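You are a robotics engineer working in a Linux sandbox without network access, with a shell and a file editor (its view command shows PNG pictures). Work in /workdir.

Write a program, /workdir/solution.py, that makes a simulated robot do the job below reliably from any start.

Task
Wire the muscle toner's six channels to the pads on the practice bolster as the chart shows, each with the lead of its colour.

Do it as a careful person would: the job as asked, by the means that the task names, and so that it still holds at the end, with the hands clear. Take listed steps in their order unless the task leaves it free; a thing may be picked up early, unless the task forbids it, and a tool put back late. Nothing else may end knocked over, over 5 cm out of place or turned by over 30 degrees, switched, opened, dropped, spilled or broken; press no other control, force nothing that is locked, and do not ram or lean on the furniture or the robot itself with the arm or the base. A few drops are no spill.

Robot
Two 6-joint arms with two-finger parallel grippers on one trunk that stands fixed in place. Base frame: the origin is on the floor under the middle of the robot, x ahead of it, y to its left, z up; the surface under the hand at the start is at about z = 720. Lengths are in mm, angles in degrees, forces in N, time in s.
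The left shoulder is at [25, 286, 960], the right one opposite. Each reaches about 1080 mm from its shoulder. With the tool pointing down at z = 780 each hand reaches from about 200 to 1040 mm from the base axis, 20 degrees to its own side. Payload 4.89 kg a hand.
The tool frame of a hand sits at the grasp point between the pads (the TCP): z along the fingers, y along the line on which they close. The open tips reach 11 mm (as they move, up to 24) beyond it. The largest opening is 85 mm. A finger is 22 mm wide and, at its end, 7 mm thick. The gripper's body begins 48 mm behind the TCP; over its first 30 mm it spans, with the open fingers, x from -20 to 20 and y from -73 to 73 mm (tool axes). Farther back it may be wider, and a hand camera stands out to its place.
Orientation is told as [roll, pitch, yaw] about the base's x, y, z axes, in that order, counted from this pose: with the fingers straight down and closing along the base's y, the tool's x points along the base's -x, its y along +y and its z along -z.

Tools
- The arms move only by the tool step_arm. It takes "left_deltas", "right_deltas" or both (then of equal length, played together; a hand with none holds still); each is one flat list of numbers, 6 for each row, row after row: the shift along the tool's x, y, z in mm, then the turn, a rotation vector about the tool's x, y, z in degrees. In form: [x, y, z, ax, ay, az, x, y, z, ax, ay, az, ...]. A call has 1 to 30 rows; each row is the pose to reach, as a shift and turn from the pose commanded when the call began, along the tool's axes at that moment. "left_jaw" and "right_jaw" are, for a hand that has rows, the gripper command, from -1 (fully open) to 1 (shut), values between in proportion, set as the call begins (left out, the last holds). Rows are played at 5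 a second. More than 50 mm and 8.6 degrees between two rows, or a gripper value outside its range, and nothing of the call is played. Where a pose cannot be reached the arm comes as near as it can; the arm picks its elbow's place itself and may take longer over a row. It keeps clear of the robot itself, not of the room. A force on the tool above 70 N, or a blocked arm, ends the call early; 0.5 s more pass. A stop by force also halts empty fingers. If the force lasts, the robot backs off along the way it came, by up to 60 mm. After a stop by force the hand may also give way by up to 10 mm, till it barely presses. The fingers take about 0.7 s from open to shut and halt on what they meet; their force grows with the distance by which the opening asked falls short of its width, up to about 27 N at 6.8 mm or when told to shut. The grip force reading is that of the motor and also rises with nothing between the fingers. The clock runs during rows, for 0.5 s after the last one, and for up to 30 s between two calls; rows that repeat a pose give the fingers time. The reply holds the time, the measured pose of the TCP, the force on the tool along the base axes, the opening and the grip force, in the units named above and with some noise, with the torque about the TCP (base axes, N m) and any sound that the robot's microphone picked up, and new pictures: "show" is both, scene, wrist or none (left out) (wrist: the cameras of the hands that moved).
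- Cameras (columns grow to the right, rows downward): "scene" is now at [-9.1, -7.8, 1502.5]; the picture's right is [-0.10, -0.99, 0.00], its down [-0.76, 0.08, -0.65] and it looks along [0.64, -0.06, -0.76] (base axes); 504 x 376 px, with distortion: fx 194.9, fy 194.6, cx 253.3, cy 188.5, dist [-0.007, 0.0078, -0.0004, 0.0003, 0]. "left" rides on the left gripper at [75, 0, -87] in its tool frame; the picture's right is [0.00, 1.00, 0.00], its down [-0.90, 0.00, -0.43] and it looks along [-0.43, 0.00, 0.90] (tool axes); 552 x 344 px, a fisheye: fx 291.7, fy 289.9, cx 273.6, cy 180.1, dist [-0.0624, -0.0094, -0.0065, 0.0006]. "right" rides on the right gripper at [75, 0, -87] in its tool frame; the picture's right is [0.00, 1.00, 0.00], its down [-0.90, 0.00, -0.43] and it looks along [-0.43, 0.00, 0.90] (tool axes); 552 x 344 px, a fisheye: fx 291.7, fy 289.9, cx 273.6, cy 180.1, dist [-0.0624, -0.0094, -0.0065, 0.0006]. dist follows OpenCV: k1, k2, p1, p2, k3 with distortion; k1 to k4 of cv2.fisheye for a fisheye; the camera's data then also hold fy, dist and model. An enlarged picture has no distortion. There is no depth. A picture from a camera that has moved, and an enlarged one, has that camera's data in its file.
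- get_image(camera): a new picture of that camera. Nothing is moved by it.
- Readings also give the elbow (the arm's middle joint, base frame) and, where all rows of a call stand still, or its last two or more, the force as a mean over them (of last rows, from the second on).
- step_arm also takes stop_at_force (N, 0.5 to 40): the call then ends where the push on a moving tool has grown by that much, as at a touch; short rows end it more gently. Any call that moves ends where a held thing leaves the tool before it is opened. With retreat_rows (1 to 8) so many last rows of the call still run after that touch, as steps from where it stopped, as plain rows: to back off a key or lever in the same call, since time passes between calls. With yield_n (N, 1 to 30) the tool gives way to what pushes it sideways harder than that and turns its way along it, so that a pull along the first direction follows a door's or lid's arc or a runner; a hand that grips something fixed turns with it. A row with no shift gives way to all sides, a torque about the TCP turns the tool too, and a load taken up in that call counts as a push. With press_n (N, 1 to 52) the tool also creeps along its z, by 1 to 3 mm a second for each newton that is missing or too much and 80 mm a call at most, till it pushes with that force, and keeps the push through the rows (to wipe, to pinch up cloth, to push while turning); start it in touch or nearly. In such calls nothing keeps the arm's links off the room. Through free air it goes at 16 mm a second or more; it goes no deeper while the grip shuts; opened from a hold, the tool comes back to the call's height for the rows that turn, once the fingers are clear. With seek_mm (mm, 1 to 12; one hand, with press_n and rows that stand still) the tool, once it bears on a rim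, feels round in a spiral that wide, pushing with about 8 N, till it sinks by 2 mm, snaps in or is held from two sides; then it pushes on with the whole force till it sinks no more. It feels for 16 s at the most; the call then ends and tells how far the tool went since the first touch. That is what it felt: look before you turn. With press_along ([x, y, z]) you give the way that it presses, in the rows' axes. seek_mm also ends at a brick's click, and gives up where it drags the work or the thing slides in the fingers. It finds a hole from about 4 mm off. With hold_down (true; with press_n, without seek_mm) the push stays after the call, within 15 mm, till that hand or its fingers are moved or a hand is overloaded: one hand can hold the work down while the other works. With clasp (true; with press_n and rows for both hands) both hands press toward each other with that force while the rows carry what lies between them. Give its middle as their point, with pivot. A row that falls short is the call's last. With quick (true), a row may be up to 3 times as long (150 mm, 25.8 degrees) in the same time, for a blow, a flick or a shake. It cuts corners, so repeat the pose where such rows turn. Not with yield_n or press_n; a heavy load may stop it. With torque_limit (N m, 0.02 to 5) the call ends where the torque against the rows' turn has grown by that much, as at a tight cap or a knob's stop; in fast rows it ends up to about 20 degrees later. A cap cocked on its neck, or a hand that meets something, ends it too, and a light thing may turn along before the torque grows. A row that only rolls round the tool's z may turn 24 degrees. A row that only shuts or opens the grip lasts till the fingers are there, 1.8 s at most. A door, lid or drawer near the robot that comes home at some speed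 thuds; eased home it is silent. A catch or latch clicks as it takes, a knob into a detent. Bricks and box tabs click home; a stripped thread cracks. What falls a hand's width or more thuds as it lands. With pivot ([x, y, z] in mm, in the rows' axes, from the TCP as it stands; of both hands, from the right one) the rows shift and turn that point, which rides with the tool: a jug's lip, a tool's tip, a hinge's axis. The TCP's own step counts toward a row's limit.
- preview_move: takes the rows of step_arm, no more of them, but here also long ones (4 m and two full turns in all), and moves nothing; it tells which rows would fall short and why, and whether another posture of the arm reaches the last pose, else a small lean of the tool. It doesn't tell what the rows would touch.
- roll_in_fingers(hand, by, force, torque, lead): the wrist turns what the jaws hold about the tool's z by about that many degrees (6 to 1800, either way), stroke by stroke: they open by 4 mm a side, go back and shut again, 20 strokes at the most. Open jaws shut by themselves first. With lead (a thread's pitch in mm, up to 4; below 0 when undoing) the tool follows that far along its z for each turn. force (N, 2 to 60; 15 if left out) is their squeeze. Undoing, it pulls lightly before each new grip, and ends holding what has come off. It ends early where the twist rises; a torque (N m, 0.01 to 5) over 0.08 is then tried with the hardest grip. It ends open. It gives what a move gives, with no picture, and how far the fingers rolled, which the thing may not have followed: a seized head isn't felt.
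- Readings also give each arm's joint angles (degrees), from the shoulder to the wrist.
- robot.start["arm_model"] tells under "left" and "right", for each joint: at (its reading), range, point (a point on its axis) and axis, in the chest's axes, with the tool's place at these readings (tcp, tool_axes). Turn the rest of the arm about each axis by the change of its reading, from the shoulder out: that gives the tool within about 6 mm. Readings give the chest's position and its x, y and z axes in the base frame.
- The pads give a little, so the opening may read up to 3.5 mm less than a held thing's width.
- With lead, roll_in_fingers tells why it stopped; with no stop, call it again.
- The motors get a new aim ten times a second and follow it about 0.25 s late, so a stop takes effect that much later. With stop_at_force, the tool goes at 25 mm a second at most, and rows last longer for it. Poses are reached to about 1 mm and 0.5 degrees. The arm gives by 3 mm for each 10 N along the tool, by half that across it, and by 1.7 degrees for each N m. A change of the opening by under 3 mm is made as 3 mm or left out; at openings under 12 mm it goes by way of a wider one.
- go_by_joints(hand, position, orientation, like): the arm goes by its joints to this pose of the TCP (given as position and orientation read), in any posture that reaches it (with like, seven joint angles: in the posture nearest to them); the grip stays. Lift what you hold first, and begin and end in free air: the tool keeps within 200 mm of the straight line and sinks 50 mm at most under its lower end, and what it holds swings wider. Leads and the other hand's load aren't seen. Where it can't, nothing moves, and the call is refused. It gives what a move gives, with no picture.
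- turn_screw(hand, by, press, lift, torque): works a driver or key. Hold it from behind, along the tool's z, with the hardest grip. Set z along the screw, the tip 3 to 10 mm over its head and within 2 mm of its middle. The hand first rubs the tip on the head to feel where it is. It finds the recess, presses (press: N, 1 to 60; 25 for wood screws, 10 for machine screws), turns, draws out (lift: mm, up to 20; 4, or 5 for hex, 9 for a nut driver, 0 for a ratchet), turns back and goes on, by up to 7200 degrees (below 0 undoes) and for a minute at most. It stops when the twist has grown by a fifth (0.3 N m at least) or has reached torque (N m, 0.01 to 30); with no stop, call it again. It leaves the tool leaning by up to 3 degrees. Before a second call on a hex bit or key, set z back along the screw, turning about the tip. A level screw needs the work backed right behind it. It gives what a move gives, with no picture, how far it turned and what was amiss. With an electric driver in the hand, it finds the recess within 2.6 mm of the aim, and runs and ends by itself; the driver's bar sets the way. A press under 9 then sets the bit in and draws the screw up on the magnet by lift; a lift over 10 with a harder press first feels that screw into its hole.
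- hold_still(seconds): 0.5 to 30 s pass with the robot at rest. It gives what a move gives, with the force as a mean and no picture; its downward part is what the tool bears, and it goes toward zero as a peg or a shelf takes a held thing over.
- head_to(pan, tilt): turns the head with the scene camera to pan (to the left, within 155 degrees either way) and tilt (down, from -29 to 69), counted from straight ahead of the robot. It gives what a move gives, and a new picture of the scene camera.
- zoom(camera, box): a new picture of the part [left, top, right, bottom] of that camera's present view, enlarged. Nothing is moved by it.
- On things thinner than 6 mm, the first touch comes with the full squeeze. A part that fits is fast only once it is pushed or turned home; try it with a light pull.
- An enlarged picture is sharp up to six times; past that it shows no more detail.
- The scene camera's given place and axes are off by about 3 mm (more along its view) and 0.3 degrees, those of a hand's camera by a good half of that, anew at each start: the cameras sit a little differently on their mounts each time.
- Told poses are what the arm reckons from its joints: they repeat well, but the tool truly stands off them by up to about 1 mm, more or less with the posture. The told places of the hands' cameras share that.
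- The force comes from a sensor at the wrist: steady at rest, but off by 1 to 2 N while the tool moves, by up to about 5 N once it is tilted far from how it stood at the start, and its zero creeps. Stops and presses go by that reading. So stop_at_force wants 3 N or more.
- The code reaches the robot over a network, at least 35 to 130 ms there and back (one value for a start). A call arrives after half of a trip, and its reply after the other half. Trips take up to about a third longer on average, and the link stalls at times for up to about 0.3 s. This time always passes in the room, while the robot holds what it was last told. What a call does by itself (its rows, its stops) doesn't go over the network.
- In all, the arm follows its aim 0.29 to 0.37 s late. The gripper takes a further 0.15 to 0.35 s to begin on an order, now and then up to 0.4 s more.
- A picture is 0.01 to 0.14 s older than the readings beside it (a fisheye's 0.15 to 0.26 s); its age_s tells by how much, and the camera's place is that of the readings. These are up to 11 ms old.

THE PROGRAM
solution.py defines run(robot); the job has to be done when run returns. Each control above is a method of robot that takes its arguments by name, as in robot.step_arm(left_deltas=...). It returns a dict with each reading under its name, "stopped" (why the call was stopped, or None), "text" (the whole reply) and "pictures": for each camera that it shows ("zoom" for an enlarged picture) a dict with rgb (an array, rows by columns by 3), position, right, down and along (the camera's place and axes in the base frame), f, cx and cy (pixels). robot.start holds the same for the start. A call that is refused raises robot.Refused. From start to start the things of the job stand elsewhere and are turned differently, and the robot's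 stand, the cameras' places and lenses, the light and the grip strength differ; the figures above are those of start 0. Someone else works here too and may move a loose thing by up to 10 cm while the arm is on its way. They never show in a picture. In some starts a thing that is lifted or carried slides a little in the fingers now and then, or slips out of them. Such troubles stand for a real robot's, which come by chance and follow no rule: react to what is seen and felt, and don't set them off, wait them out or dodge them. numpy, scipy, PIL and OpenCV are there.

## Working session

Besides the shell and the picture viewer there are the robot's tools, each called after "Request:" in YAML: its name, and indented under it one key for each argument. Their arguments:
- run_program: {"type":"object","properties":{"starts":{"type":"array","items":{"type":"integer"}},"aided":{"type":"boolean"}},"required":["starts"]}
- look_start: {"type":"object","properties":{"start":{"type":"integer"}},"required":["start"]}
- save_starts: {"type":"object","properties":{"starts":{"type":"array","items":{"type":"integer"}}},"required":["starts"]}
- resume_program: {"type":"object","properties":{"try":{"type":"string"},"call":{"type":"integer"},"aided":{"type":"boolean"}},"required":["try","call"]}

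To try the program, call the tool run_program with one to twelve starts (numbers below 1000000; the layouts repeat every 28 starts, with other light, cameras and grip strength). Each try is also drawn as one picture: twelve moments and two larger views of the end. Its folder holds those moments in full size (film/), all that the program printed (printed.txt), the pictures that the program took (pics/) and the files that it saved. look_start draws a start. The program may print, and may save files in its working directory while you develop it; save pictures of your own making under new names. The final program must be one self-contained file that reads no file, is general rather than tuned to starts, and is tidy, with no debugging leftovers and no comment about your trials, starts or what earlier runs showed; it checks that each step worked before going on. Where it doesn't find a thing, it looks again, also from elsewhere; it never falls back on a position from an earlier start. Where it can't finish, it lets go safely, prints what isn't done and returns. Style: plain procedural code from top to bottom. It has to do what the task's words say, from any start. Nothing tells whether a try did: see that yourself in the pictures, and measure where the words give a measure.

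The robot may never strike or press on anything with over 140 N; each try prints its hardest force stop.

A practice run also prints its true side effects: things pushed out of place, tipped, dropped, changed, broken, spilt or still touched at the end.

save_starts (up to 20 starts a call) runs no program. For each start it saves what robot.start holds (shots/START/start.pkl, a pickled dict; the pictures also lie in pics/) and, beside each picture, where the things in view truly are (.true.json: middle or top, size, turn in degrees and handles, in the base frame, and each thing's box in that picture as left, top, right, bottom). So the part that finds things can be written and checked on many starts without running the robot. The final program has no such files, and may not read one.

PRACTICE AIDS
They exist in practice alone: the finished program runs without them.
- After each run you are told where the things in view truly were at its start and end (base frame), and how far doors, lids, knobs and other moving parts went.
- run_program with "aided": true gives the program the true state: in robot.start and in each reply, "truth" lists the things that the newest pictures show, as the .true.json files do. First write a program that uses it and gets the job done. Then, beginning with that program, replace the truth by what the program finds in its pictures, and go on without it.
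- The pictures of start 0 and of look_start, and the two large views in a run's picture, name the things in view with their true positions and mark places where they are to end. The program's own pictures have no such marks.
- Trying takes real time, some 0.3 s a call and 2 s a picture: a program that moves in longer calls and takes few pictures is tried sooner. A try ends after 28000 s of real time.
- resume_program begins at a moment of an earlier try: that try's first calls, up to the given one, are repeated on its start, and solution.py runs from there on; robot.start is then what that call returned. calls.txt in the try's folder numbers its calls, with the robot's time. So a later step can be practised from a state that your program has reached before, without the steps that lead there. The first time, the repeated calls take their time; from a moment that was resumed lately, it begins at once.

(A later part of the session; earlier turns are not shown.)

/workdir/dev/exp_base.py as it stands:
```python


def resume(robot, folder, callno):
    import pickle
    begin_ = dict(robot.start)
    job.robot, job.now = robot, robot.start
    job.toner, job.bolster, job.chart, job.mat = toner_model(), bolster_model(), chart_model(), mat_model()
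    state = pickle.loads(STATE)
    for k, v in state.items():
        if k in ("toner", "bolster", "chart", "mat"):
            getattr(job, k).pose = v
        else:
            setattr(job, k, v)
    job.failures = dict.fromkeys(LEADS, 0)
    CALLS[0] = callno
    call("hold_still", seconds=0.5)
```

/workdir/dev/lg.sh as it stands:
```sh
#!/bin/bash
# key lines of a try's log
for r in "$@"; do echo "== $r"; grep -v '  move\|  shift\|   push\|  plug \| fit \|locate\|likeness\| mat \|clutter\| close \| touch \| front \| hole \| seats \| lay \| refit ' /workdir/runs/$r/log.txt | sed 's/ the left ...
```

```bash
cd /workdir && cat dev/src/g_plug*
```

```text
# ---------------------------------------------------------------- holding the devices

def pressing(point, turn):
    """The stance in which the right hand, leant far over, has the lower edge of its fingertips on a point."""
    toward = heading_of(point - job.arms["right"].point[0]) + turn
    axes = tool_axes(toward + 180, 60 * unit(toward - 90))
    return point - axes @ (-11, 0, FINGERTIP), axes


def holding_down(device, along, nearer=0.0):
    """Where the right hand holds a device, as near to a hole as the left hand allows; None if it is out of reach."""
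    if device is job.bolster:
        spots = [((35, min(along + 138, 115), 69), 35)]
    else:
        spots = [((65, u + nearer, 93), turn) for u in np.linspace(min(along + 150, 126), 126, 8) for turn in (20, 8)]
        spots.append(((35, 128 + nearer, 93), 8))
    for spot, turn in spots:
        position, axes = pressing(to_base(device.pose, spot), turn)
        if reaches("right", position, axes, 15):
            return position, axes
    return None


def toner_out_of_reach():
    """By how much the toner has to come along its row before the right hand can hold it."""
    return next((nearer for nearer in range(0, 100, 2) if holding_down(job.toner, 126, nearer)), 100)


def draw_toner(by):
    """Hook the left fingers over the toner's far end and draw it toward the right hand."""
    heading = job.toner.pose[2]
    axes = tool_axes(heading, 55 * unit(heading - 75))
    hooks = [to_base(job.toner.pose, (30, along, 76)) - FINGERTIP * axes[:, 2] for along in range(-180, -155, 5)]
    position = next((hook for hook in hooks if reaches("left", hook + 20 * UP, axes, 15)), hooks[-1])
    travel({"left": (position + 30 * UP - 90 * axes[:, 2], axes)}, jaws={"left": 0}, rest=0)
    travel({"left": (position + 35 * UP, axes)}, step=25)
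    for further in (0, 10, 20):
        if move({"left": (position + further * unit(heading + 90), axes)}, step=10, stop_at_force=6):
            if not shift("left", 55 * unit(heading - 90), rows=11, rest=0, stop_at_force=6):
                shift("left", (by + 5) * unit(heading - 90), rows=8, stop_at_force=40)
            shift("left", 15 * unit(heading + 90), rows=2, rest=0)
            break
        shift("left", 12 * UP + 10 * unit(heading + 90), rows=2)
    shift("left", 30 * UP - 90 * axes[:, 2], rows=4, rest=0)


def hold_down(stance):
    """Press the right fingers on a device's top, so that it does not slide."""
    position, axes = stance
    travel({"right": (position + 50 * UP - 110 * axes[:, 2], axes)}, jaws={"right": 10}, rest=0)
    travel({"right": (position + 15 * UP, axes)}, step=25)
    if shift("right", -28 * UP, rows=6, rest=0, stop_at_force=5):
        raise Trouble("the fingers did not meet the device's top")
    note("touch", stance_of("right")[0] - position)  #D
    for _ in range(3):
        for share in (0.6, 1.0):
            shift("right", np.zeros(3), rest=6, press_n=share * HOLDING_FORCE, press_along=(-UP @ axes).tolist(), hold_down=True)
        if force_on("right")[2] > 0.75 * HOLDING_FORCE:
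            return
    raise Trouble("the device could not be held down")


def lift_off():
    shift("right", 45 * UP, rows=3, rest=0)
    shift("right", 35 * UP - 110 * stance_of("right")[1][:, 2], rows=4, rest=0)


# ---------------------------------------------------------------- plugging in

def refit(device):
    """Find a device exactly from the left hand, which hovers before it; False if it stands somewhere else by now."""
    pic = picture("left")
    hidden = cv2.dilate(sum(colour_masks(pic).values()), None, iterations=2)
    cv2.fillPoly(hidden, [FINGERS_IN_VIEW], 1)
    image = np.where(hidden > 0, np.nan, brightness(pic))
    near, score = fit_device(pic, image, device, device.pose, (17, 17, 5), 4)
    far, rival = fit_device(pic, image, device, device.pose, (110, 110, 15), 5)
    note("refit", device.name, near, "by", near - device.pose, "score", score, rival)  #D
    if max(score, rival) < 0.22:
        raise Trouble(f"the {device.name} is not where it was")
    device.pose = far if rival > score + 0.03 else near
    return device.pose is near


def before(device, back, up=0.0, aside=0.0, tilt=0.0):
    """The stance that has the held plug that far before, above and beside its seat, with its pin raised by an angle."""
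    grip = job.held["left"]
    _, axes = holding("left", seat(device, grip.colour, -5, 50), device.pose[2], device.pose[2] + 90)
    axes = axes @ Rotation.from_euler("y", -tilt, degrees=True).as_matrix()
    return seat(device, grip.colour, back, up) + aside * unit(device.pose[2] - 90) - axes @ grip.offset, axes


def approach(device):
    """Bring the held plug before a device, far enough from the row's first hole to see all of it, and find it exactly."""
    aside = max(0, -22 - hole_of(device, job.held["left"].colour)[1]) if device is job.toner else 0
    for _ in range(3):
        carry("left", before(device, 35, 80, aside), rest=2)
        if refit(device):
            return
    raise Trouble(f"the {device.name} could not be made out")


def slot_view(ahead):
    """An enlarged picture of what lies that far ahead of the held plug's middle, seen between the fingers."""
    middle = plug_place("left") - ahead * stance_of("left")[1][:, 0]
    return enlarged("left", picture("left"), box_round(middle, 26))


def barrel_front(pic):
    """The top of the held barrel's round front in a picture from the left hand."""
    grip, axes = job.held["left"], stance_of("left")[1]
    points = grid(plug_place("left") - axes @ (BARREL - 4, 0, RADIUS), axes[:, 1], -axes[:, 0], 25, 40, 0.2)
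    hue = LEADS[grip.colour] - np.mean(LEADS[grip.colour])
    rgb = sample(pic, pic["rgb"], points)
    vivid = np.sqrt(np.clip(rgb @ hue / (hue @ hue), 0.8 * (rgb.max(2) > 240), 0.8))
    ahead, aside = np.mgrid[-50:16, -40:41] * 0.2
    off = np.hypot(aside, np.maximum(ahead + 5.7, 0))
    inside, rim = (off > 3) & (off < 5.7), (off > 5.9) & (off < 7.5) & (ahead > -5.7)
    scores = cv2.matchTemplate(np.float32(vivid), np.float32(inside / inside.sum() - rim / rim.sum()), cv2.TM_CCORR)
    _, score, _, (column, row) = cv2.minMaxLoc(scores)
    note("front", (row + 50) * 0.2 - 24, (column + 40) * 0.2 - 12.5, "score", score)  #D
    if score < 0.18:
        raise Trouble(f"the {grip.colour} plug is not seen in the fingers")
    return points[row + 50, column + 40]


def pin_showing(pic, front):
    """How much of the pin shows beyond the barrel's front against a dark ground."""
    axes = stance_of("left")[1]
    strip = sample(pic, brightness(pic), grid(front - 7.5 * axes[:, 0], axes[:, 1], -axes[:, 0], 8, 14, 0.2))
    contrast = strip[:, 15:26].mean(1) - np.minimum(strip[:, :8].mean(1), strip[:, -8:].mean(1))
    return 0.5 + 0.2 * np.cumsum(contrast - 0.3).argmax()


def measure_grip(device):
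    """See how the plug sits in the fingers: the further its pin hangs down, the less of it shows beyond the barrel."""
    grip, axes = job.held["left"], before(device, 0)[1]
    hole = hole_of(device, grip.colour)
    dark = hole + ((0, -21.5 * np.sign(hole[1]), 4) if device is job.toner else (-10, 0, -30))
    carry("left", (to_base(device.pose, dark) - axes @ (grip.offset + (-50, 0, 31)), axes), step=15, rest=2)
    pic = slot_view(18)
    front = barrel_front(pic)
    pin = pin_showing(pic, front)
    tilt = (8.6 - pin) / 0.35 if pin > 1 else 32.0
    grip.tilt = max(tilt, -12) if abs(tilt) > 4 else 0.0
    sin, cos = np.sin(np.radians(grip.tilt)), np.cos(np.radians(grip.tilt))
    raised = max(0, 15 * sin - 5 * cos, -24 * sin)
    position, axes = stance_of("left")
    grip.offset = (front - position) @ axes + (BARREL * cos + RADIUS * sin + raised, 0, RADIUS * cos - BARREL * sin - raised)
    note("GRIP", "pin", pin, "tilt", grip.tilt, "offset", grip.offset)  #D


def find_hole(pic, device, hole):
    """Where the dark hole lies that is expected at a point of a device's front."""
    points = grid(hole, unit(device.pose[2] - 90), UP, 22, 22, 0.2)
    face = cv2.GaussianBlur(sample(pic, brightness(pic), points), (0, 0), 3)
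    spokes = [(int(round(18 * np.sin(t))), int(round(18 * np.cos(t)))) for t in np.radians(np.arange(0, 360, 45))]
    core = cv2.GaussianBlur(face, (0, 0), 4)
    contrast = np.sort([np.roll(face, spoke, (0, 1)) for spoke in spokes], 0)[1] - core
    contrast = contrast[18:-18, 18:-18]
    row, column = np.unravel_index(contrast.argmax(), contrast.shape)
    note("hole", (column + 18) * 0.2 - 11, (row + 18) * 0.2 - 11, "contrast", contrast.max())  #D
    if contrast.max() < 0.15:
        return hole
    return on_plane(pic, project(pic, points[row + 18, column + 18]), hole, UP)


def steer(place):
    """Shift the held plug to a place, to within a millimetre, unless it touches something on the way."""
    for _ in range(3):
        error = place - plug_place("left")
        if length(error) > 0.7 and length(force_on("left") - job.held["left"].load) < 4:
            shift("left", error, rows=int(length(error) / 5) + 1, stop_at_force=8)


def start_plug(device):
    """Bring the pin level before its hole and feel it in until it meets the catch; returns the hole's place or None."""
    grip, inward = job.held["left"], unit(device.pose[2])
    carry("left", before(device, 22), step=8, rest=2, stop_at_force=10)
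    hole = find_hole(slot_view(30), device, to_base(device.pose, hole_of(device, grip.colour)))
    if grip.tilt:
        carry("left", before(device, 26, tilt=grip.tilt), rest=2, stop_at_force=10)
    job.snapped, grip.load = False, force_on("left")
    for width, up in ((3, 0), (4, 3), (4, -3)):
        steer(hole - (TIP + 8) * inward + up * UP)
        shift("left", np.zeros(3), press_n=10, seek_mm=width, press_along=(inward @ stance_of("left")[1]).tolist())
        check_grip("left")
        tip = plug_place("left") + TIP * inward - hole
        note("START", grip.colour, device.name, "depth", tip @ inward, "u", tip @ unit(device.pose[2] - 90), "z", tip[2], "snap", job.snapped, extra()[:120])  #D
        if job.snapped or (tip @ inward > 2.5 and "sank" in (job.now["stopped"] or "")):
            return hole
        shift("left", -11 * inward, rows=2, rest=2)
    return None


def push_on(device, hole, force, give, rocking=()):
    """Push a started plug, yielding to its sides, until it snaps in, bears a force or has given by a length.

    Returns whether the fingers met any resistance.
    """
    grip, inward, rocking = job.held["left"], unit(device.pose[2]), list(rocking)
    limit, met = plug_place("left") @ inward + 14, False
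    pushes = []  #D
    for _ in range(25):
        position, axes = stance_of("left")
        felt = force_on("left") - grip.load
        push, depth = -felt @ inward, plug_place("left") @ inward
        pushes.append("%.0f,%.0f,%.0f/%.1f" % (push, felt @ unit(device.pose[2] - 90), felt[2], (plug_place("left") - hole) @ inward + TIP))  #D
        if push > 4 and not met:
            limit, met = depth + give, True
        at_front = (position + axes @ (-11, 0, FINGERTIP) - hole) @ inward > 0
        if job.snapped or (push > force and not rocking) or depth > limit or at_front:
            break
        shift("left", rocking.pop(0) if push > force else 2.5 * inward + 0.15 * (felt + push * inward))
    note("HOME", device.name, hole_of(device, grip.colour)[1], job.snapped, "w", opening("left"), *pushes)  #D
    for _ in range(4):
        felt = force_on("left") - grip.load
        if length(felt) > 8:
            shift("left", felt / 6)
    return met


def grip_anew(device, place, along, deep, width):
    """Open the fingers round a plug whose pin rests in a hole, and close them upright at another place along it."""
    grip, axes = job.held["left"], before(device, 0)[1]
    grip.offset = np.array([along, grip.offset[1], deep])
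    set_jaws("left", 18)
    move({"left": (place - axes @ grip.offset, axes)}, step=10, rest=2)
    grip.load = force_on("left")
    set_jaws("left", width)


def tap_home(device, hole):
    """Give the plug's shoulder short, brisk pushes, against which a device that slides under a slow one stands."""
    set_jaws("left", 9.5)
    for _ in range(3):
        if not job.snapped and push_on(device, hole, 4, 0):
            row = np.r_[unit(device.pose[2]) @ stance_of("left")[1], 0, 0, 0]
            call("step_arm", left_deltas=np.outer((-26, -26, 13, 13, 0, 0), row).ravel().tolist())
            note("TAP", job.snapped, force_on("left"), extra())  #D


def push_home(device, hole):
    """Push a plug home by its barrel or else from behind, where it is free to line up; if it stays out, take it again."""
    place, side = plug_place("left") * (1, 1, 0) + hole[2] * UP, unit(device.pose[2] - 90)
    push_on(device, hole, 28, 4.5)
    if not job.snapped:
        grip_anew(device, place, -29, 14, 5)
        rocking = [-3 * UP, 6 * UP, -3 * UP, 1.5 * side, -3 * side, 1.5 * side]
        if push_on(device, hole, PUSHING_FORCE, 7, rocking) and not job.snapped:
            tap_home(device, hole)
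            place = plug_place("left") * (1, 1, 0) + hole[2] * UP
    if not job.snapped:
        grip_anew(device, place, -10, 18, 0)
        check_grip("left")


def plug_in(device):
    """Plug the lead that the left hand holds into a device until it is heard to snap in, the right hand holding it down."""
    colour = job.held["left"].colour
    for _ in range(3):
        approach(device)
        measure_grip(device)
        stance = holding_down(device, hole_of(device, colour)[1])
        if stance:
            hold_down(stance)
        hole = start_plug(device)
        if hole is not None:
            push_home(device, hole)
        if job.snapped:
            job.seated.add((colour, device.name))
            let_go("left")
        else:
            note("AGAIN", colour, device.name)  #D
            shift("left", -30 * unit(device.pose[2]), rows=3)
        if stance:
            lift_off()
        if job.snapped:
            return
    raise Trouble(f"the {colour} plug did not snap into the {device.name}")
```

```bash
cd /workdir && cat dev/src/h_run*
```

```text
# ---------------------------------------------------------------- the job

def cord_core(colour):
    """A lead's mask without the thin fringes in which other leads blend into its colour."""
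    return cv2.morphologyEx(job.masks[colour], cv2.MORPH_OPEN, cv2.getStructuringElement(cv2.MORPH_CROSS, (3, 3)))


def pieces(colour):
    """The pieces into which a lead's picture is cut by the cords that lie across it."""
    _, labels = cv2.connectedComponents(cv2.dilate(job.masks[colour].astype(np.uint8), np.ones((2, 2))))
    sizes = np.bincount(labels.ravel(), cord_core(colour).ravel())
    return [(labels == i).astype(np.uint8) for i in np.flatnonzero(sizes > 50)]


def leads_across(colour):
    """The colours of the leads that are seen in the gaps between a lead's pieces."""
    gaps = sum(cv2.dilate(piece, np.ones((17, 17))) for piece in pieces(colour)) > 1
    return [other for other in LEADS if other != colour and (cord_core(other) * gaps).sum() > 8]


def lies_in_front(colour):
    """Whether a stretch of a lead lies before the devices, where the next leads would be laid on it."""
    lane = to_base(job.bolster.pose, grid(np.array([-85, 0, 0]), (0, 1, 0), (1, 0, 0), 760, 150, 2.0))
    return sample(job.view, cord_core(colour), lane).sum() > 50


def can_reach(plug):
    return plug is not None and any(can_take(hand, plug) for hand in HANDS)


def next_lead():
    """The colour to work on next and its best plug, if one is seen; None if nothing is left to try.

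    A half-wired lead comes first, unless a loose lead lies on it; then one in front; else one that lies clear and on top.
    """
    colours = [colour for colour in LEADS if len(seated_in(colour)) < 2 and job.failures[colour] < ATTEMPTS]
    half_wired = [colour for colour in colours if seated_in(colour)]
    in_the_way = [other for colour in half_wired for other in leads_across(colour) if not seated_in(other)]
    in_front = [colour for colour in colours if lies_in_front(colour)]
    cuts = {colour: min(len(pieces(colour)), 5) for colour in colours}

    def cost(choice):
        colour, plug = choice
        trouble = 15
        if can_reach(plug):
            awkward = not can_take("left", plug) or grasp_stance(plug)[1][2, 2] > -0.99
            trouble = (30 * clutter(job.view, job.masks, plug) + 3 * awkward + to_device(job.mat, plug.place)[0] / 100
                       - 4 * plug.score)
        urgency = 20 * (colour in in_front) + 45 * (colour in half_wired) + 80 * (colour in in_the_way)
        return trouble + cuts[colour] + (4 if colour in in_front else 8) * job.failures[colour] - urgency

    for p in job.plugs:  #D
        if p.colour in colours: note("  plug", p.colour, to_device(job.bolster, p.place)[:2].round(), p.heading, "score", p.score, "clutter", clutter(job.view, job.masks, p), "pieces", cuts[p.colour], "take", [can_take(h, p) for h in HANDS], "cost", cost((p.colour, p)))  #D
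    if in_the_way:  #D
        note("IN THE WAY", *in_the_way)  #D
    choices = [(colour, plug) for colour in colours for plug in [p for p in job.plugs if p.colour == colour] or [None]]
    return min(choices, key=cost, default=None)


def connect(plug):
    """Plug in one end of a lead, the toner's first. A plug that the left hand cannot get alone is only moved to a better place."""
    hand = "left" if can_take("left", plug) else "right"
    device = job.bolster if (plug.colour, "toner") in job.seated else job.toner
    if not pick(hand, plug) or hand == "right":
        put_down(hand, clear_spot(plug.place + 100 * unit(plug.heading), plug.colour), job.held[hand].heading)
        return
    if seated_in(plug.colour):
        lifted = plug_place("left") + 100 * UP + 20 * unit(heading_of(seat(*seated_in(plug.colour), plug.colour) - plug.place))
        carry("left", holding("left", lifted, plug.heading), rest=0, stop_at_force=SNAG)
        carry("left", before(device, 70, 90), rest=0, stop_at_force=SNAG)
    else:
        lay_out(plug.colour)
    plug_in(device)


def work_on(colour, plug):
    """Bring a lead one step further: by its plug or, where that is hidden, hemmed in or keeps failing, by its cord."""
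    plug = plug or search(colour)
    if can_reach(plug) and job.failures[colour] % 3 < 2:
        connect(plug)
    else:
        draw_out(colour, plug)


def lay_aside(hand):
    """Put a held plug down so that its cord stays stretched out on the table."""
    colour = job.held[hand].colour
    park(*(other for other in HANDS if not job.held[other]))
    if seated_in(colour):
        put_down(hand, clear_spot(to_base(job.bolster.pose, (-80, 230, 0)), colour), job.bolster.pose[2] - 90)
    else:
        put_down(hand, clear_spot(plug_place(hand), colour), job.toner.pose[2] + 90)


def back_out():
    """After a step has failed, take the hands off the devices and lay down what is held."""
    if job.held["left"] and room_round(plug_place("left")) < 50:
        shift("left", 30 * unit(heading_of(stance_of("left")[1][:, 0])), rows=3, rest=0, stop_at_force=2 * SNAG)
        shift("left", 70 * UP, rows=3, rest=0, stop_at_force=SNAG)
    if not job.held["right"] and stance_of("right")[1][2, 2] > -0.7 and stance_of("right")[0][2] < TABLE + 160:
        lift_off()
    for hand in HANDS:
        try:
            if job.held[hand]:
                lay_aside(hand)
        except (Trouble, job.robot.Refused):
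            if job.held[hand]:
                drop = plug_place(hand)[2] - TABLE - 10
                shift(hand, -drop * UP, rows=int(abs(drop) / 25) + 1, rest=0, stop_at_force=4)
        if job.held[hand] or opening(hand) < 9 or stance_of(hand)[0][2] < TABLE + 100:
            let_go(hand)


def begin(robot):
    job.robot, job.now = robot, robot.start
    job.arms = {hand: arm_model(hand) for hand in HANDS}
    job.toner, job.bolster, job.chart, job.mat = toner_model(), bolster_model(), chart_model(), mat_model()
    job.held, job.failures = dict.fromkeys(HANDS), dict.fromkeys(LEADS, 0)
    job.wiring, job.seated, job.snapped = None, set(), False


def bring_toner_within_reach():
    """Draw the toner toward the right hand, by a little only, if that hand could not hold it where it stands."""
    drawn = 0
    while drawn < 40 and toner_out_of_reach():
        by = min(toner_out_of_reach() + 6, 42 - drawn)
        note("DRAW", by)  #D
        drawn += by
        draw_toner(by)
        park("left")
        look_over_table()


def wire_up():
    """Work lead by lead. A round that seats no plug counts against its lead, until that has had its attempts."""
    while choice := next_lead():
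        if len(job.seated) >= 2 * NLEADS: break  #D
        colour, seated = choice[0], len(job.seated)
        try:
            work_on(*choice)
        except (Trouble, job.robot.Refused) as trouble:
            note("TROUBLE", colour, str(trouble))  #D
            print(f"Trying again: {trouble}.")
            picture("scene")  #D
            back_out()
        park(*HANDS)
        look_over_table()
        job.failures[colour] += len(job.seated) <= seated


def report():
    missing = [f"the {colour} lead is not in the {name}" for colour in LEADS for name in ("toner", "bolster")
               if (colour, name) not in job.seated]
    print(f"Not done: {'; '.join(missing)}." if missing else "All six channels are wired as the chart shows.")


def run(robot):
    begin(robot)
    for _ in range(3):
        try:
            park(*HANDS)
            survey()
            look_over_table()
            if not job.seated:
                bring_toner_within_reach()
            wire_up()
            break
        except (Trouble, robot.Refused) as trouble:
            note("TROUBLE top", str(trouble))  #D
            print(f"Stopped: {trouble}.")
            back_out()
    report()
```

```bash
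cd /workdir && ls runs | tail -12 && dev/lg.sh 040_start17 && cat runs/040_start17/printed.txt | tail -30; ls runs/040_start17 runs/040_start17/film
```

```text
035_start18
036_start12
037_start17
038_start17
039_start17
040_start12
040_start14
040_start16
040_start17
040_start19
040_start2
040_start7
== 040_start17
21 PICK left green along -5.0 raised 0.3 width 12.0
33 GRIP pin 8.1 tilt 0.0
45 START green toner depth 7.56 u 0.52 z 0.13 snap 0.0
49 HOME toner 21.5 1.0 w 12.0 2,-1,2/7.6 10,1,2/7.5 14,2,3/8.1 15,2,2/10.3 22,5,2/12.3
71 PICK left green along -5.0 raised 0.3 width 12.0
79 GRIP pin 8.7 tilt 0.0
91 START green bolster depth 6.83 u 0.03 z 0.52 snap 0.0
96 HOME bolster -69.0 1.0 w 12.0 2,-1,0/6.8 9,-0,3/6.8 14,-0,4/7.2 19,1,2/8.0 25,1,3/8.3 19,-0,-1/12.4
118 PICK left red along -5.0 raised 0.4 width 12.4
130 GRIP pin 8.1 tilt 0.0
140 START red toner depth 8.35 u -0.93 z 0.21 snap 0.0
144 HOME toner -107.5 1.0 w 12.4 4,1,-0/8.3 9,3,2/8.5 15,3,2/8.5 19,3,3/9.9 17,2,1/14.7
168 PICK left red along -5.0 raised 0.4 width 12.0
176 GRIP pin 6.7 tilt 5.43
187 START red bolster depth 9.75 u 0.31 z 0.7 snap 0.0
190 HOME bolster -23.0 1.0 w 12.0 3,1,1/9.7 9,-1,2/9.7 17,-1,1/9.7 20,2,2/11.1
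211 PICK left purple along -5.0 raised 0.3 width 12.4
224 GRIP pin 8.3 tilt 0.0
234 START purple toner depth 7.03 u 0.17 z 0.4 snap 0.0
239 HOME toner 64.5 1.0 w 12.4 2,0,2/7.0 9,1,1/7.0 14,1,2/7.3 20,3,3/8.3 20,2,2/10.9 27,2,-1/12.0
261 PICK left purple along -5.0 raised 0.3 width 12.0
269 GRIP pin 8.7 tilt 0.0
279 START purple bolster depth 6.83 u 0.33 z 1.22 snap 0.0
284 HOME bolster 115.0 1.0 w 12.0 1,-0,1/6.8 8,-1,1/6.9 16,-1,4/7.3 20,-0,4/7.8 26,1,4/8.0 22,-1,0/12.1
306 PICK left yellow along -5.0 raised 0.4 width 12.0
318 GRIP pin 9.5 tilt 0.0
328 START yellow toner depth 9.23 u 0.05 z -0.92 snap 0.0
332 HOME toner -21.5 1.0 w 12.0 0,-2,0/9.2 9,1,2/9.2 13,2,2/9.4 16,2,3/11.8 15,-0,1/14.2
347 SEARCH yellow
349 SEARCH yellow
351 SEARCH yellow
360 PICK left yellow along 0.0 raised 0.2 width 3.2
362 TROUBLE yellow the left hand was held up on its way
377 TROUBLE yellow the yellow lead is not seen where it can be taken
384 TROUBLE yellow the yellow lead is not seen where it can be taken
391 TROUBLE yellow the yellow lead is not seen where it can be taken
398 TROUBLE yellow the yellow lead is not seen where it can be taken
405 TROUBLE yellow the yellow lead is not seen where it can be taken
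412 TROUBLE yellow the yellow lead is not seen where it can be taken
419 TROUBLE yellow the yellow lead is not seen where it can be taken
426 TROUBLE yellow the yellow lead is not seen where it can be taken
433 TROUBLE yellow the yellow lead is not seen where it can be taken
440 TROUBLE yellow the yellow lead is not seen where it can be taken
447 TROUBLE yellow the yellow lead is not seen where it can be taken
463 PICK left orange along -5.0 raised 0.3 width 12.4
476 GRIP pin 8.3 tilt 0.0
487 START orange toner depth 7.17 u 0.05 z 0.32 snap 0.0
490 HOME toner 107.5 1.0 w 12.4 1,-1,1/7.2 8,0,0/7.2 12,2,3/8.2 12,2,1/11.0
511 PICK left orange along -5.0 raised 0.5 width 12.4
519 GRIP pin 2.7 tilt 16.86
530 START orange bolster depth 4.75 u 0.24 z 2.71 snap 0.0
536 HOME bolster 23.0 1.0 w 12.4 2,0,1/4.8 6,-1,-1/4.7 13,2,3/5.2 18,1,1/6.1 21,1,2/7.7 26,1,2/7.8 28,-1,0/10.5
559 PICK right blue along -5.0 raised -0.5 width 12.0
583 PICK left blue along -5.0 raised 0.5 width 12.4
596 GRIP pin 8.3 tilt 0.0
606 START blue toner depth 10.99 u 0.76 z 0.67 snap 1.0
606 HOME toner -64.5 1.0 w 12.4 3,-5,-1/11.0
619 SEARCH blue
621 SEARCH blue [459.6, -59.3, -156.0, 8.3]
630 PICK left blue along 1.0 raised 0.5 width 8.0
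630 TROUBLE blue the blue lead did not come between the fingers
643 SEARCH blue
645 SEARCH blue [460.6, -57.3, -148.0, 8.4]
645 TROUBLE blue the blue lead is not seen where it can be taken
655 SEARCH blue
657 SEARCH blue [460.6, -56.3, -152.0, 8.4] [659.6, 100.7, -140.0, 5.3]
666 PICK left blue along 1.0 raised 0.3 width 8.0
666 TROUBLE blue the blue lead did not come between the fingers
679 SEARCH blue
681 SEARCH blue [463.6, -39.3, -144.0, 8.2] [661.6, 101.7, -140.0, 5.4]
684 TROUBLE blue the blue plug is not where it was
696 SEARCH blue
698 SEARCH blue [462.6, -40.3, -144.0, 8.2] [660.6, 101.7, -140.0, 5.3]
698 TROUBLE blue the blue lead is not seen where it can be taken
708 SEARCH blue
710 SEARCH blue [462.6, -39.3, -148.0, 8.2] [660.6, 101.7, -140.0, 5.2]
713 TROUBLE blue the blue plug is not where it was
725 SEARCH blue
727 SEARCH blue [463.6, -39.3, -144.0, 8.3] [661.6, 102.7, -140.0, 5.3]
730 TROUBLE blue the blue plug is not where it was
742 SEARCH blue
744 SEARCH blue [462.6, -40.3, -144.0, 8.2] [660.6, 101.7, -140.0, 5.1]
744 TROUBLE blue the blue lead is not seen where it can be taken
754 SEARCH blue
756 SEARCH blue [463.6, -39.3, -148.0, 8.3] [660.6, 101.7, -140.0, 5.3]
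759 TROUBLE blue the blue plug is not where it was
771 SEARCH blue
773 SEARCH blue [463.6, -38.3, -148.0, 8.5] [661.6, 102.7, -140.0, 5.3]
776 TROUBLE blue the blue plug is not where it was
788 SEARCH blue
790 SEARCH blue [462.6, -39.3, -148.0, 8.3] [661.6, 102.7, -140.0, 5.3]
790 TROUBLE blue the blue lead is not seen where it can be taken
Trying again: the left hand was held up on its way.
Trying again: the yellow lead is not seen where it can be taken.
Trying again: the yellow lead is not seen where it can be taken.
Trying again: the yellow lead is not seen where it can be taken.
Trying again: the yellow lead is not seen where it can be taken.
Trying again: the yellow lead is not seen where it can be taken.
Trying again: the yellow lead is not seen where it can be taken.
Trying again: the yellow lead is not seen where it can be taken.
Trying again: the yellow lead is not seen where it can be taken.
Trying again: the yellow lead is not seen where it can be taken.
Trying again: the yellow lead is not seen where it can be taken.
Trying again: the yellow lead is not seen where it can be taken.
Trying again: the blue lead did not come between the fingers.
Trying again: the blue lead is not seen where it can be taken.
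Trying again: the blue lead did not come between the fingers.
Trying again: the blue plug is not where it was.
Trying again: the blue lead is not seen where it can be taken.
Trying again: the blue plug is not where it was.
Trying again: the blue plug is not where it was.
Trying again: the blue lead is not seen where it can be taken.
Trying again: the blue plug is not where it was.
Trying again: the blue plug is not where it was.
Trying again: the blue lead is not seen where it can be taken.
Not done: the blue lead is not in the bolster; the yellow lead is not in the bolster.
runs/040_start17:
calls.txt
film
film.png
log.txt
pics
printed.txt
solution.py
state.pkl
view_012.pkl
view_062.pkl
view_109.pkl
view_159.pkl
view_202.pkl
view_252.pkl
view_297.pkl
view_345.pkl
view_377.pkl
view_384.pkl
view_391.pkl
view_398.pkl
view_405.pkl
view_412.pkl
view_419.pkl
view_426.pkl
view_433.pkl
view_440.pkl
view_447.pkl
view_454.pkl
view_502.pkl
view_549.pkl
view_574.pkl
view_617.pkl
view_641.pkl
view_653.pkl
view_677.pkl
view_694.pkl
view_706.pkl
view_723.pkl
view_740.pkl
view_752.pkl
view_769.pkl
view_786.pkl
view_798.pkl

runs/040_start17/film:
00_0s.png
01_183s.png
02_626s.png
03_735s.png
04_781s.png
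05_933s.png
06_1153s.png
07_1235s.png
08_1305s.png
09_1344s.png
10_1377s.png
11_1396s.png
```

```bash
cd /workdir && cat dev/tv.py dev/lib.py dev/sub.py dev/exp.sh; ps aux | head -20
```

```text
exec(open('/workdir/dev/lib.py').read())
setup(1); ims=[]; lab=[]
cols=int(sys.argv[1]); step=float(sys.argv[2])
for a in sys.argv[3:]:
    r,*sel=a.split(':')
    fs=sorted(glob.glob(f'/workdir/runs/{r}/view_*.pkl'),key=lambda f:int(f.split('_')[-1][:-4]))
    if sel: fs=[fs[int(i)] for i in sel[0].split(',')]
    for f in fs:
        p=loadview(f); im=topview(p,None,(150,80),(1150,560),step)
        for g in job.plugs:
            q=to_device(job.mat,g.place); cv2.circle(im,(int((q[1]-80+575)/step),int((150+280-q[0])/step)),int(30/step),(0,0,0),1)
        ims.append(im); lab.append(r+' '+f.split('_')[-1][:-4])
mont(ims,'/workdir/v/a.png',cols,1,lab)
import glob,pickle,re,sys
src=''.join(open(f).read() for f in sorted(glob.glob('/workdir/dev/src/[a-z]_*.py'))).replace('open("log.txt", "w")','sys.stdout')
exec(src)
class R: pass
def setup(s):
    r=R(); r.start=pickle.load(open(f'/workdir/shots/{s}/start.pkl','rb'))
    begin(r)
    D=pickle.load(open('/workdir/dev/devs.pkl','rb'))
    if s in D: job.toner.pose,job.bolster.pose,job.chart.pose=[np.array(p) for p in D[s][:3]]
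ST=[1,2,3,4,5,6,7,8,9,12,16,17]
def loadpic(f):
    import json
    p=json.load(open(f.replace('.png','.json'))); p=p.get('camera',p) if isinstance(p.get('camera'),dict) else p
    p={k:(np.array(v) if isinstance(v,list) else v) for k,v in p.items()}
    p['rgb']=cv2.imread(f)[:,:,::-1].copy(); return p
def loadview(f):
    pic,poses,job.wiring,job.seated,plugs=pickle.load(open(f,'rb'))
    pic['rgb']=cv2.imdecode(pic['rgb'],1)[:,:,::-1].copy()
    for d,p in zip((job.toner,job.bolster,job.chart,job.mat),poses): d.pose=p
    job.view=pic; job.plugs=[SimpleNamespace(**p) for p in plugs]; return pic
def topview(pic,img=None,mid=(280,80),size=(1150,800),step=1.5):
    h=job.mat.pose[2]; G=grid(to_base(job.mat.pose,(*mid,2)),unit(h-90),-unit(h),*size,step)
    return sample(pic,pic['rgb'] if img is None else img,G)[:,:,::-1].copy()
def maskimg(M):
    o=np.zeros(M['red'].shape+(3,),np.uint8)
    for c in LEADS: o[M[c]>0]=LEADS[c]
    return o
sys.path.insert(0,'/workdir/dev')
from mont import mont
def picat(run,callno):
    """file of the picture taken by a call (calls.txt number)"""
    L=[l.split() for l in open(f'/workdir/runs/{run}/calls.txt')]
    P=[int(l[0]) for l in L if l[3] in('zoom','get_image','head_to')]
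    F=[f for f in sorted(glob.glob(f'/workdir/runs/{run}/pics/*.png'),key=lambda f:int(f.split('/')[-1].split('_')[0])) if not f.split('/')[-1].startswith('000')]
    assert len(P)==len(F),(len(P),len(F))
    return F[P.index(callno)]
def loglines(run,key):
    return [(int(l.split()[0].split('#')[1]),l.split()[1:]) for l in open(f'/workdir/runs/{run}/log.txt') if len(l.split())>1 and l.split()[1]==key]
def statesat(run):
    S={}
    with open(f'/workdir/runs/{run}/state.pkl','rb') as h:
        while True:
            try: n,s=pickle.load(h); S[n]=s
            except EOFError: return S
def sub(p,a,b):
    p='/workdir/dev/src/'+p; s=open(p).read(); assert s.count(a)==1,(p,s.count(a),a); open(p,'w').write(s.replace(a,b))
def redef(p,name,new):
    import re
    p='/workdir/dev/src/'+p; s=open(p).read(); m=re.search(r'^def %s\(.*?(?=^def |^# ----|\Z)'%name,s,re.S|re.M); assert m,name
    open(p,'w').write(s[:m.start()]+(new.strip('\n')+'\n\n\n' if new.strip() else '')+s[m.end():])
#!/bin/bash
# exp.sh FILE TRY CALL
cd /workdir; python - "$@" <<'P'
import sys,glob,pickle
f,t,c=sys.argv[1],sys.argv[2],int(sys.argv[3])
exec(open('dev/lib.py').read())
st=None
with open(f'runs/{t}/state.pkl','rb') as h:
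    while True:
        try: n,s=pickle.load(h)
        except EOFError: break
        if n<=c+1: st=s
s=int(t.split('start')[1]); 
try: setup(s)
except Exception: setup(0)
st['arms']=job.arms
out=''.join(open(x).read() for x in sorted(glob.glob('dev/src/[a-z]_*.py')))+'\nSTATE=%r\nCALLNO=%d\n'%(pickle.dumps(st),c)+open('dev/exp_base.py').read()+open(f).read()
open('solution.py','w').write(out)
P
USER       PID %CPU %MEM    VSZ   RSS TTY      STAT START   TIME COMMAND
root         1  0.6  0.3  64968 13084 ?        S<Ll 05:33   0:25 /process_api --firecracker-init --addr 0.0.0.0:2024 --max-ws-buffer-size 32768 --block-local-connections --log-vsock-port 5002 --control-vsock-port 5001 --listen-vsock-port 2024 --tcp-readiness-only --auth-required
root         2  0.0  0.0      0     0 ?        S    05:33   0:00 [kthreadd]
root         3  0.0  0.0      0     0 ?        S    05:33   0:00 [pool_workqueue_release]
root         4  0.0  0.0      0     0 ?        I<   05:33   0:00 [kworker/R-rcu_gp]
root         5  0.0  0.0      0     0 ?        I<   05:33   0:00 [kworker/R-sync_wq]
root         6  0.0  0.0      0     0 ?        I<   05:33   0:00 [kworker/R-kvfree_rcu_reclaim]
root         7  0.0  0.0      0     0 ?        I<   05:33   0:00 [kworker/R-slub_flushwq]
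root         8  0.0  0.0      0     0 ?        I<   05:33   0:00 [kworker/R-netns]
root        10  0.0  0.0      0     0 ?        I<   05:33   0:00 [kworker/0:0H-kblockd]
root        13  0.0  0.0      0     0 ?        I<   05:33   0:00 [kworker/R-mm_percpu_wq]
root        14  0.0  0.0      0     0 ?        S    05:33   0:00 [ksoftirqd/0]
root        15  0.0  0.0      0     0 ?        I    05:33   0:00 [rcu_preempt]
root        16  0.0  0.0      0     0 ?        S    05:33   0:00 [rcu_exp_par_gp_kthread_worker/0]
root        17  0.0  0.0      0     0 ?        S    05:33   0:00 [rcu_exp_gp_kthread_worker]
root        18  0.0  0.0      0     0 ?        S    05:33   0:00 [migration/0]
root        19  0.0  0.0      0     0 ?        I<   05:33   0:00 [kworker/R-vmap_drain]
root        20  0.0  0.0      0     0 ?        I<   05:33   0:00 [kworker/R-vmap_drain_helpers]
root        21  0.0  0.0      0     0 ?        S    05:33   0:00 [cpuhp/0]
root        22  0.0  0.0      0     0 ?        S    05:33   0:00 [cpuhp/1]
```

```bash
cd /workdir && python dev/tv.py 2 1.4 040_start17:0,6,7,8,23,24
```

```text
(no output)
```

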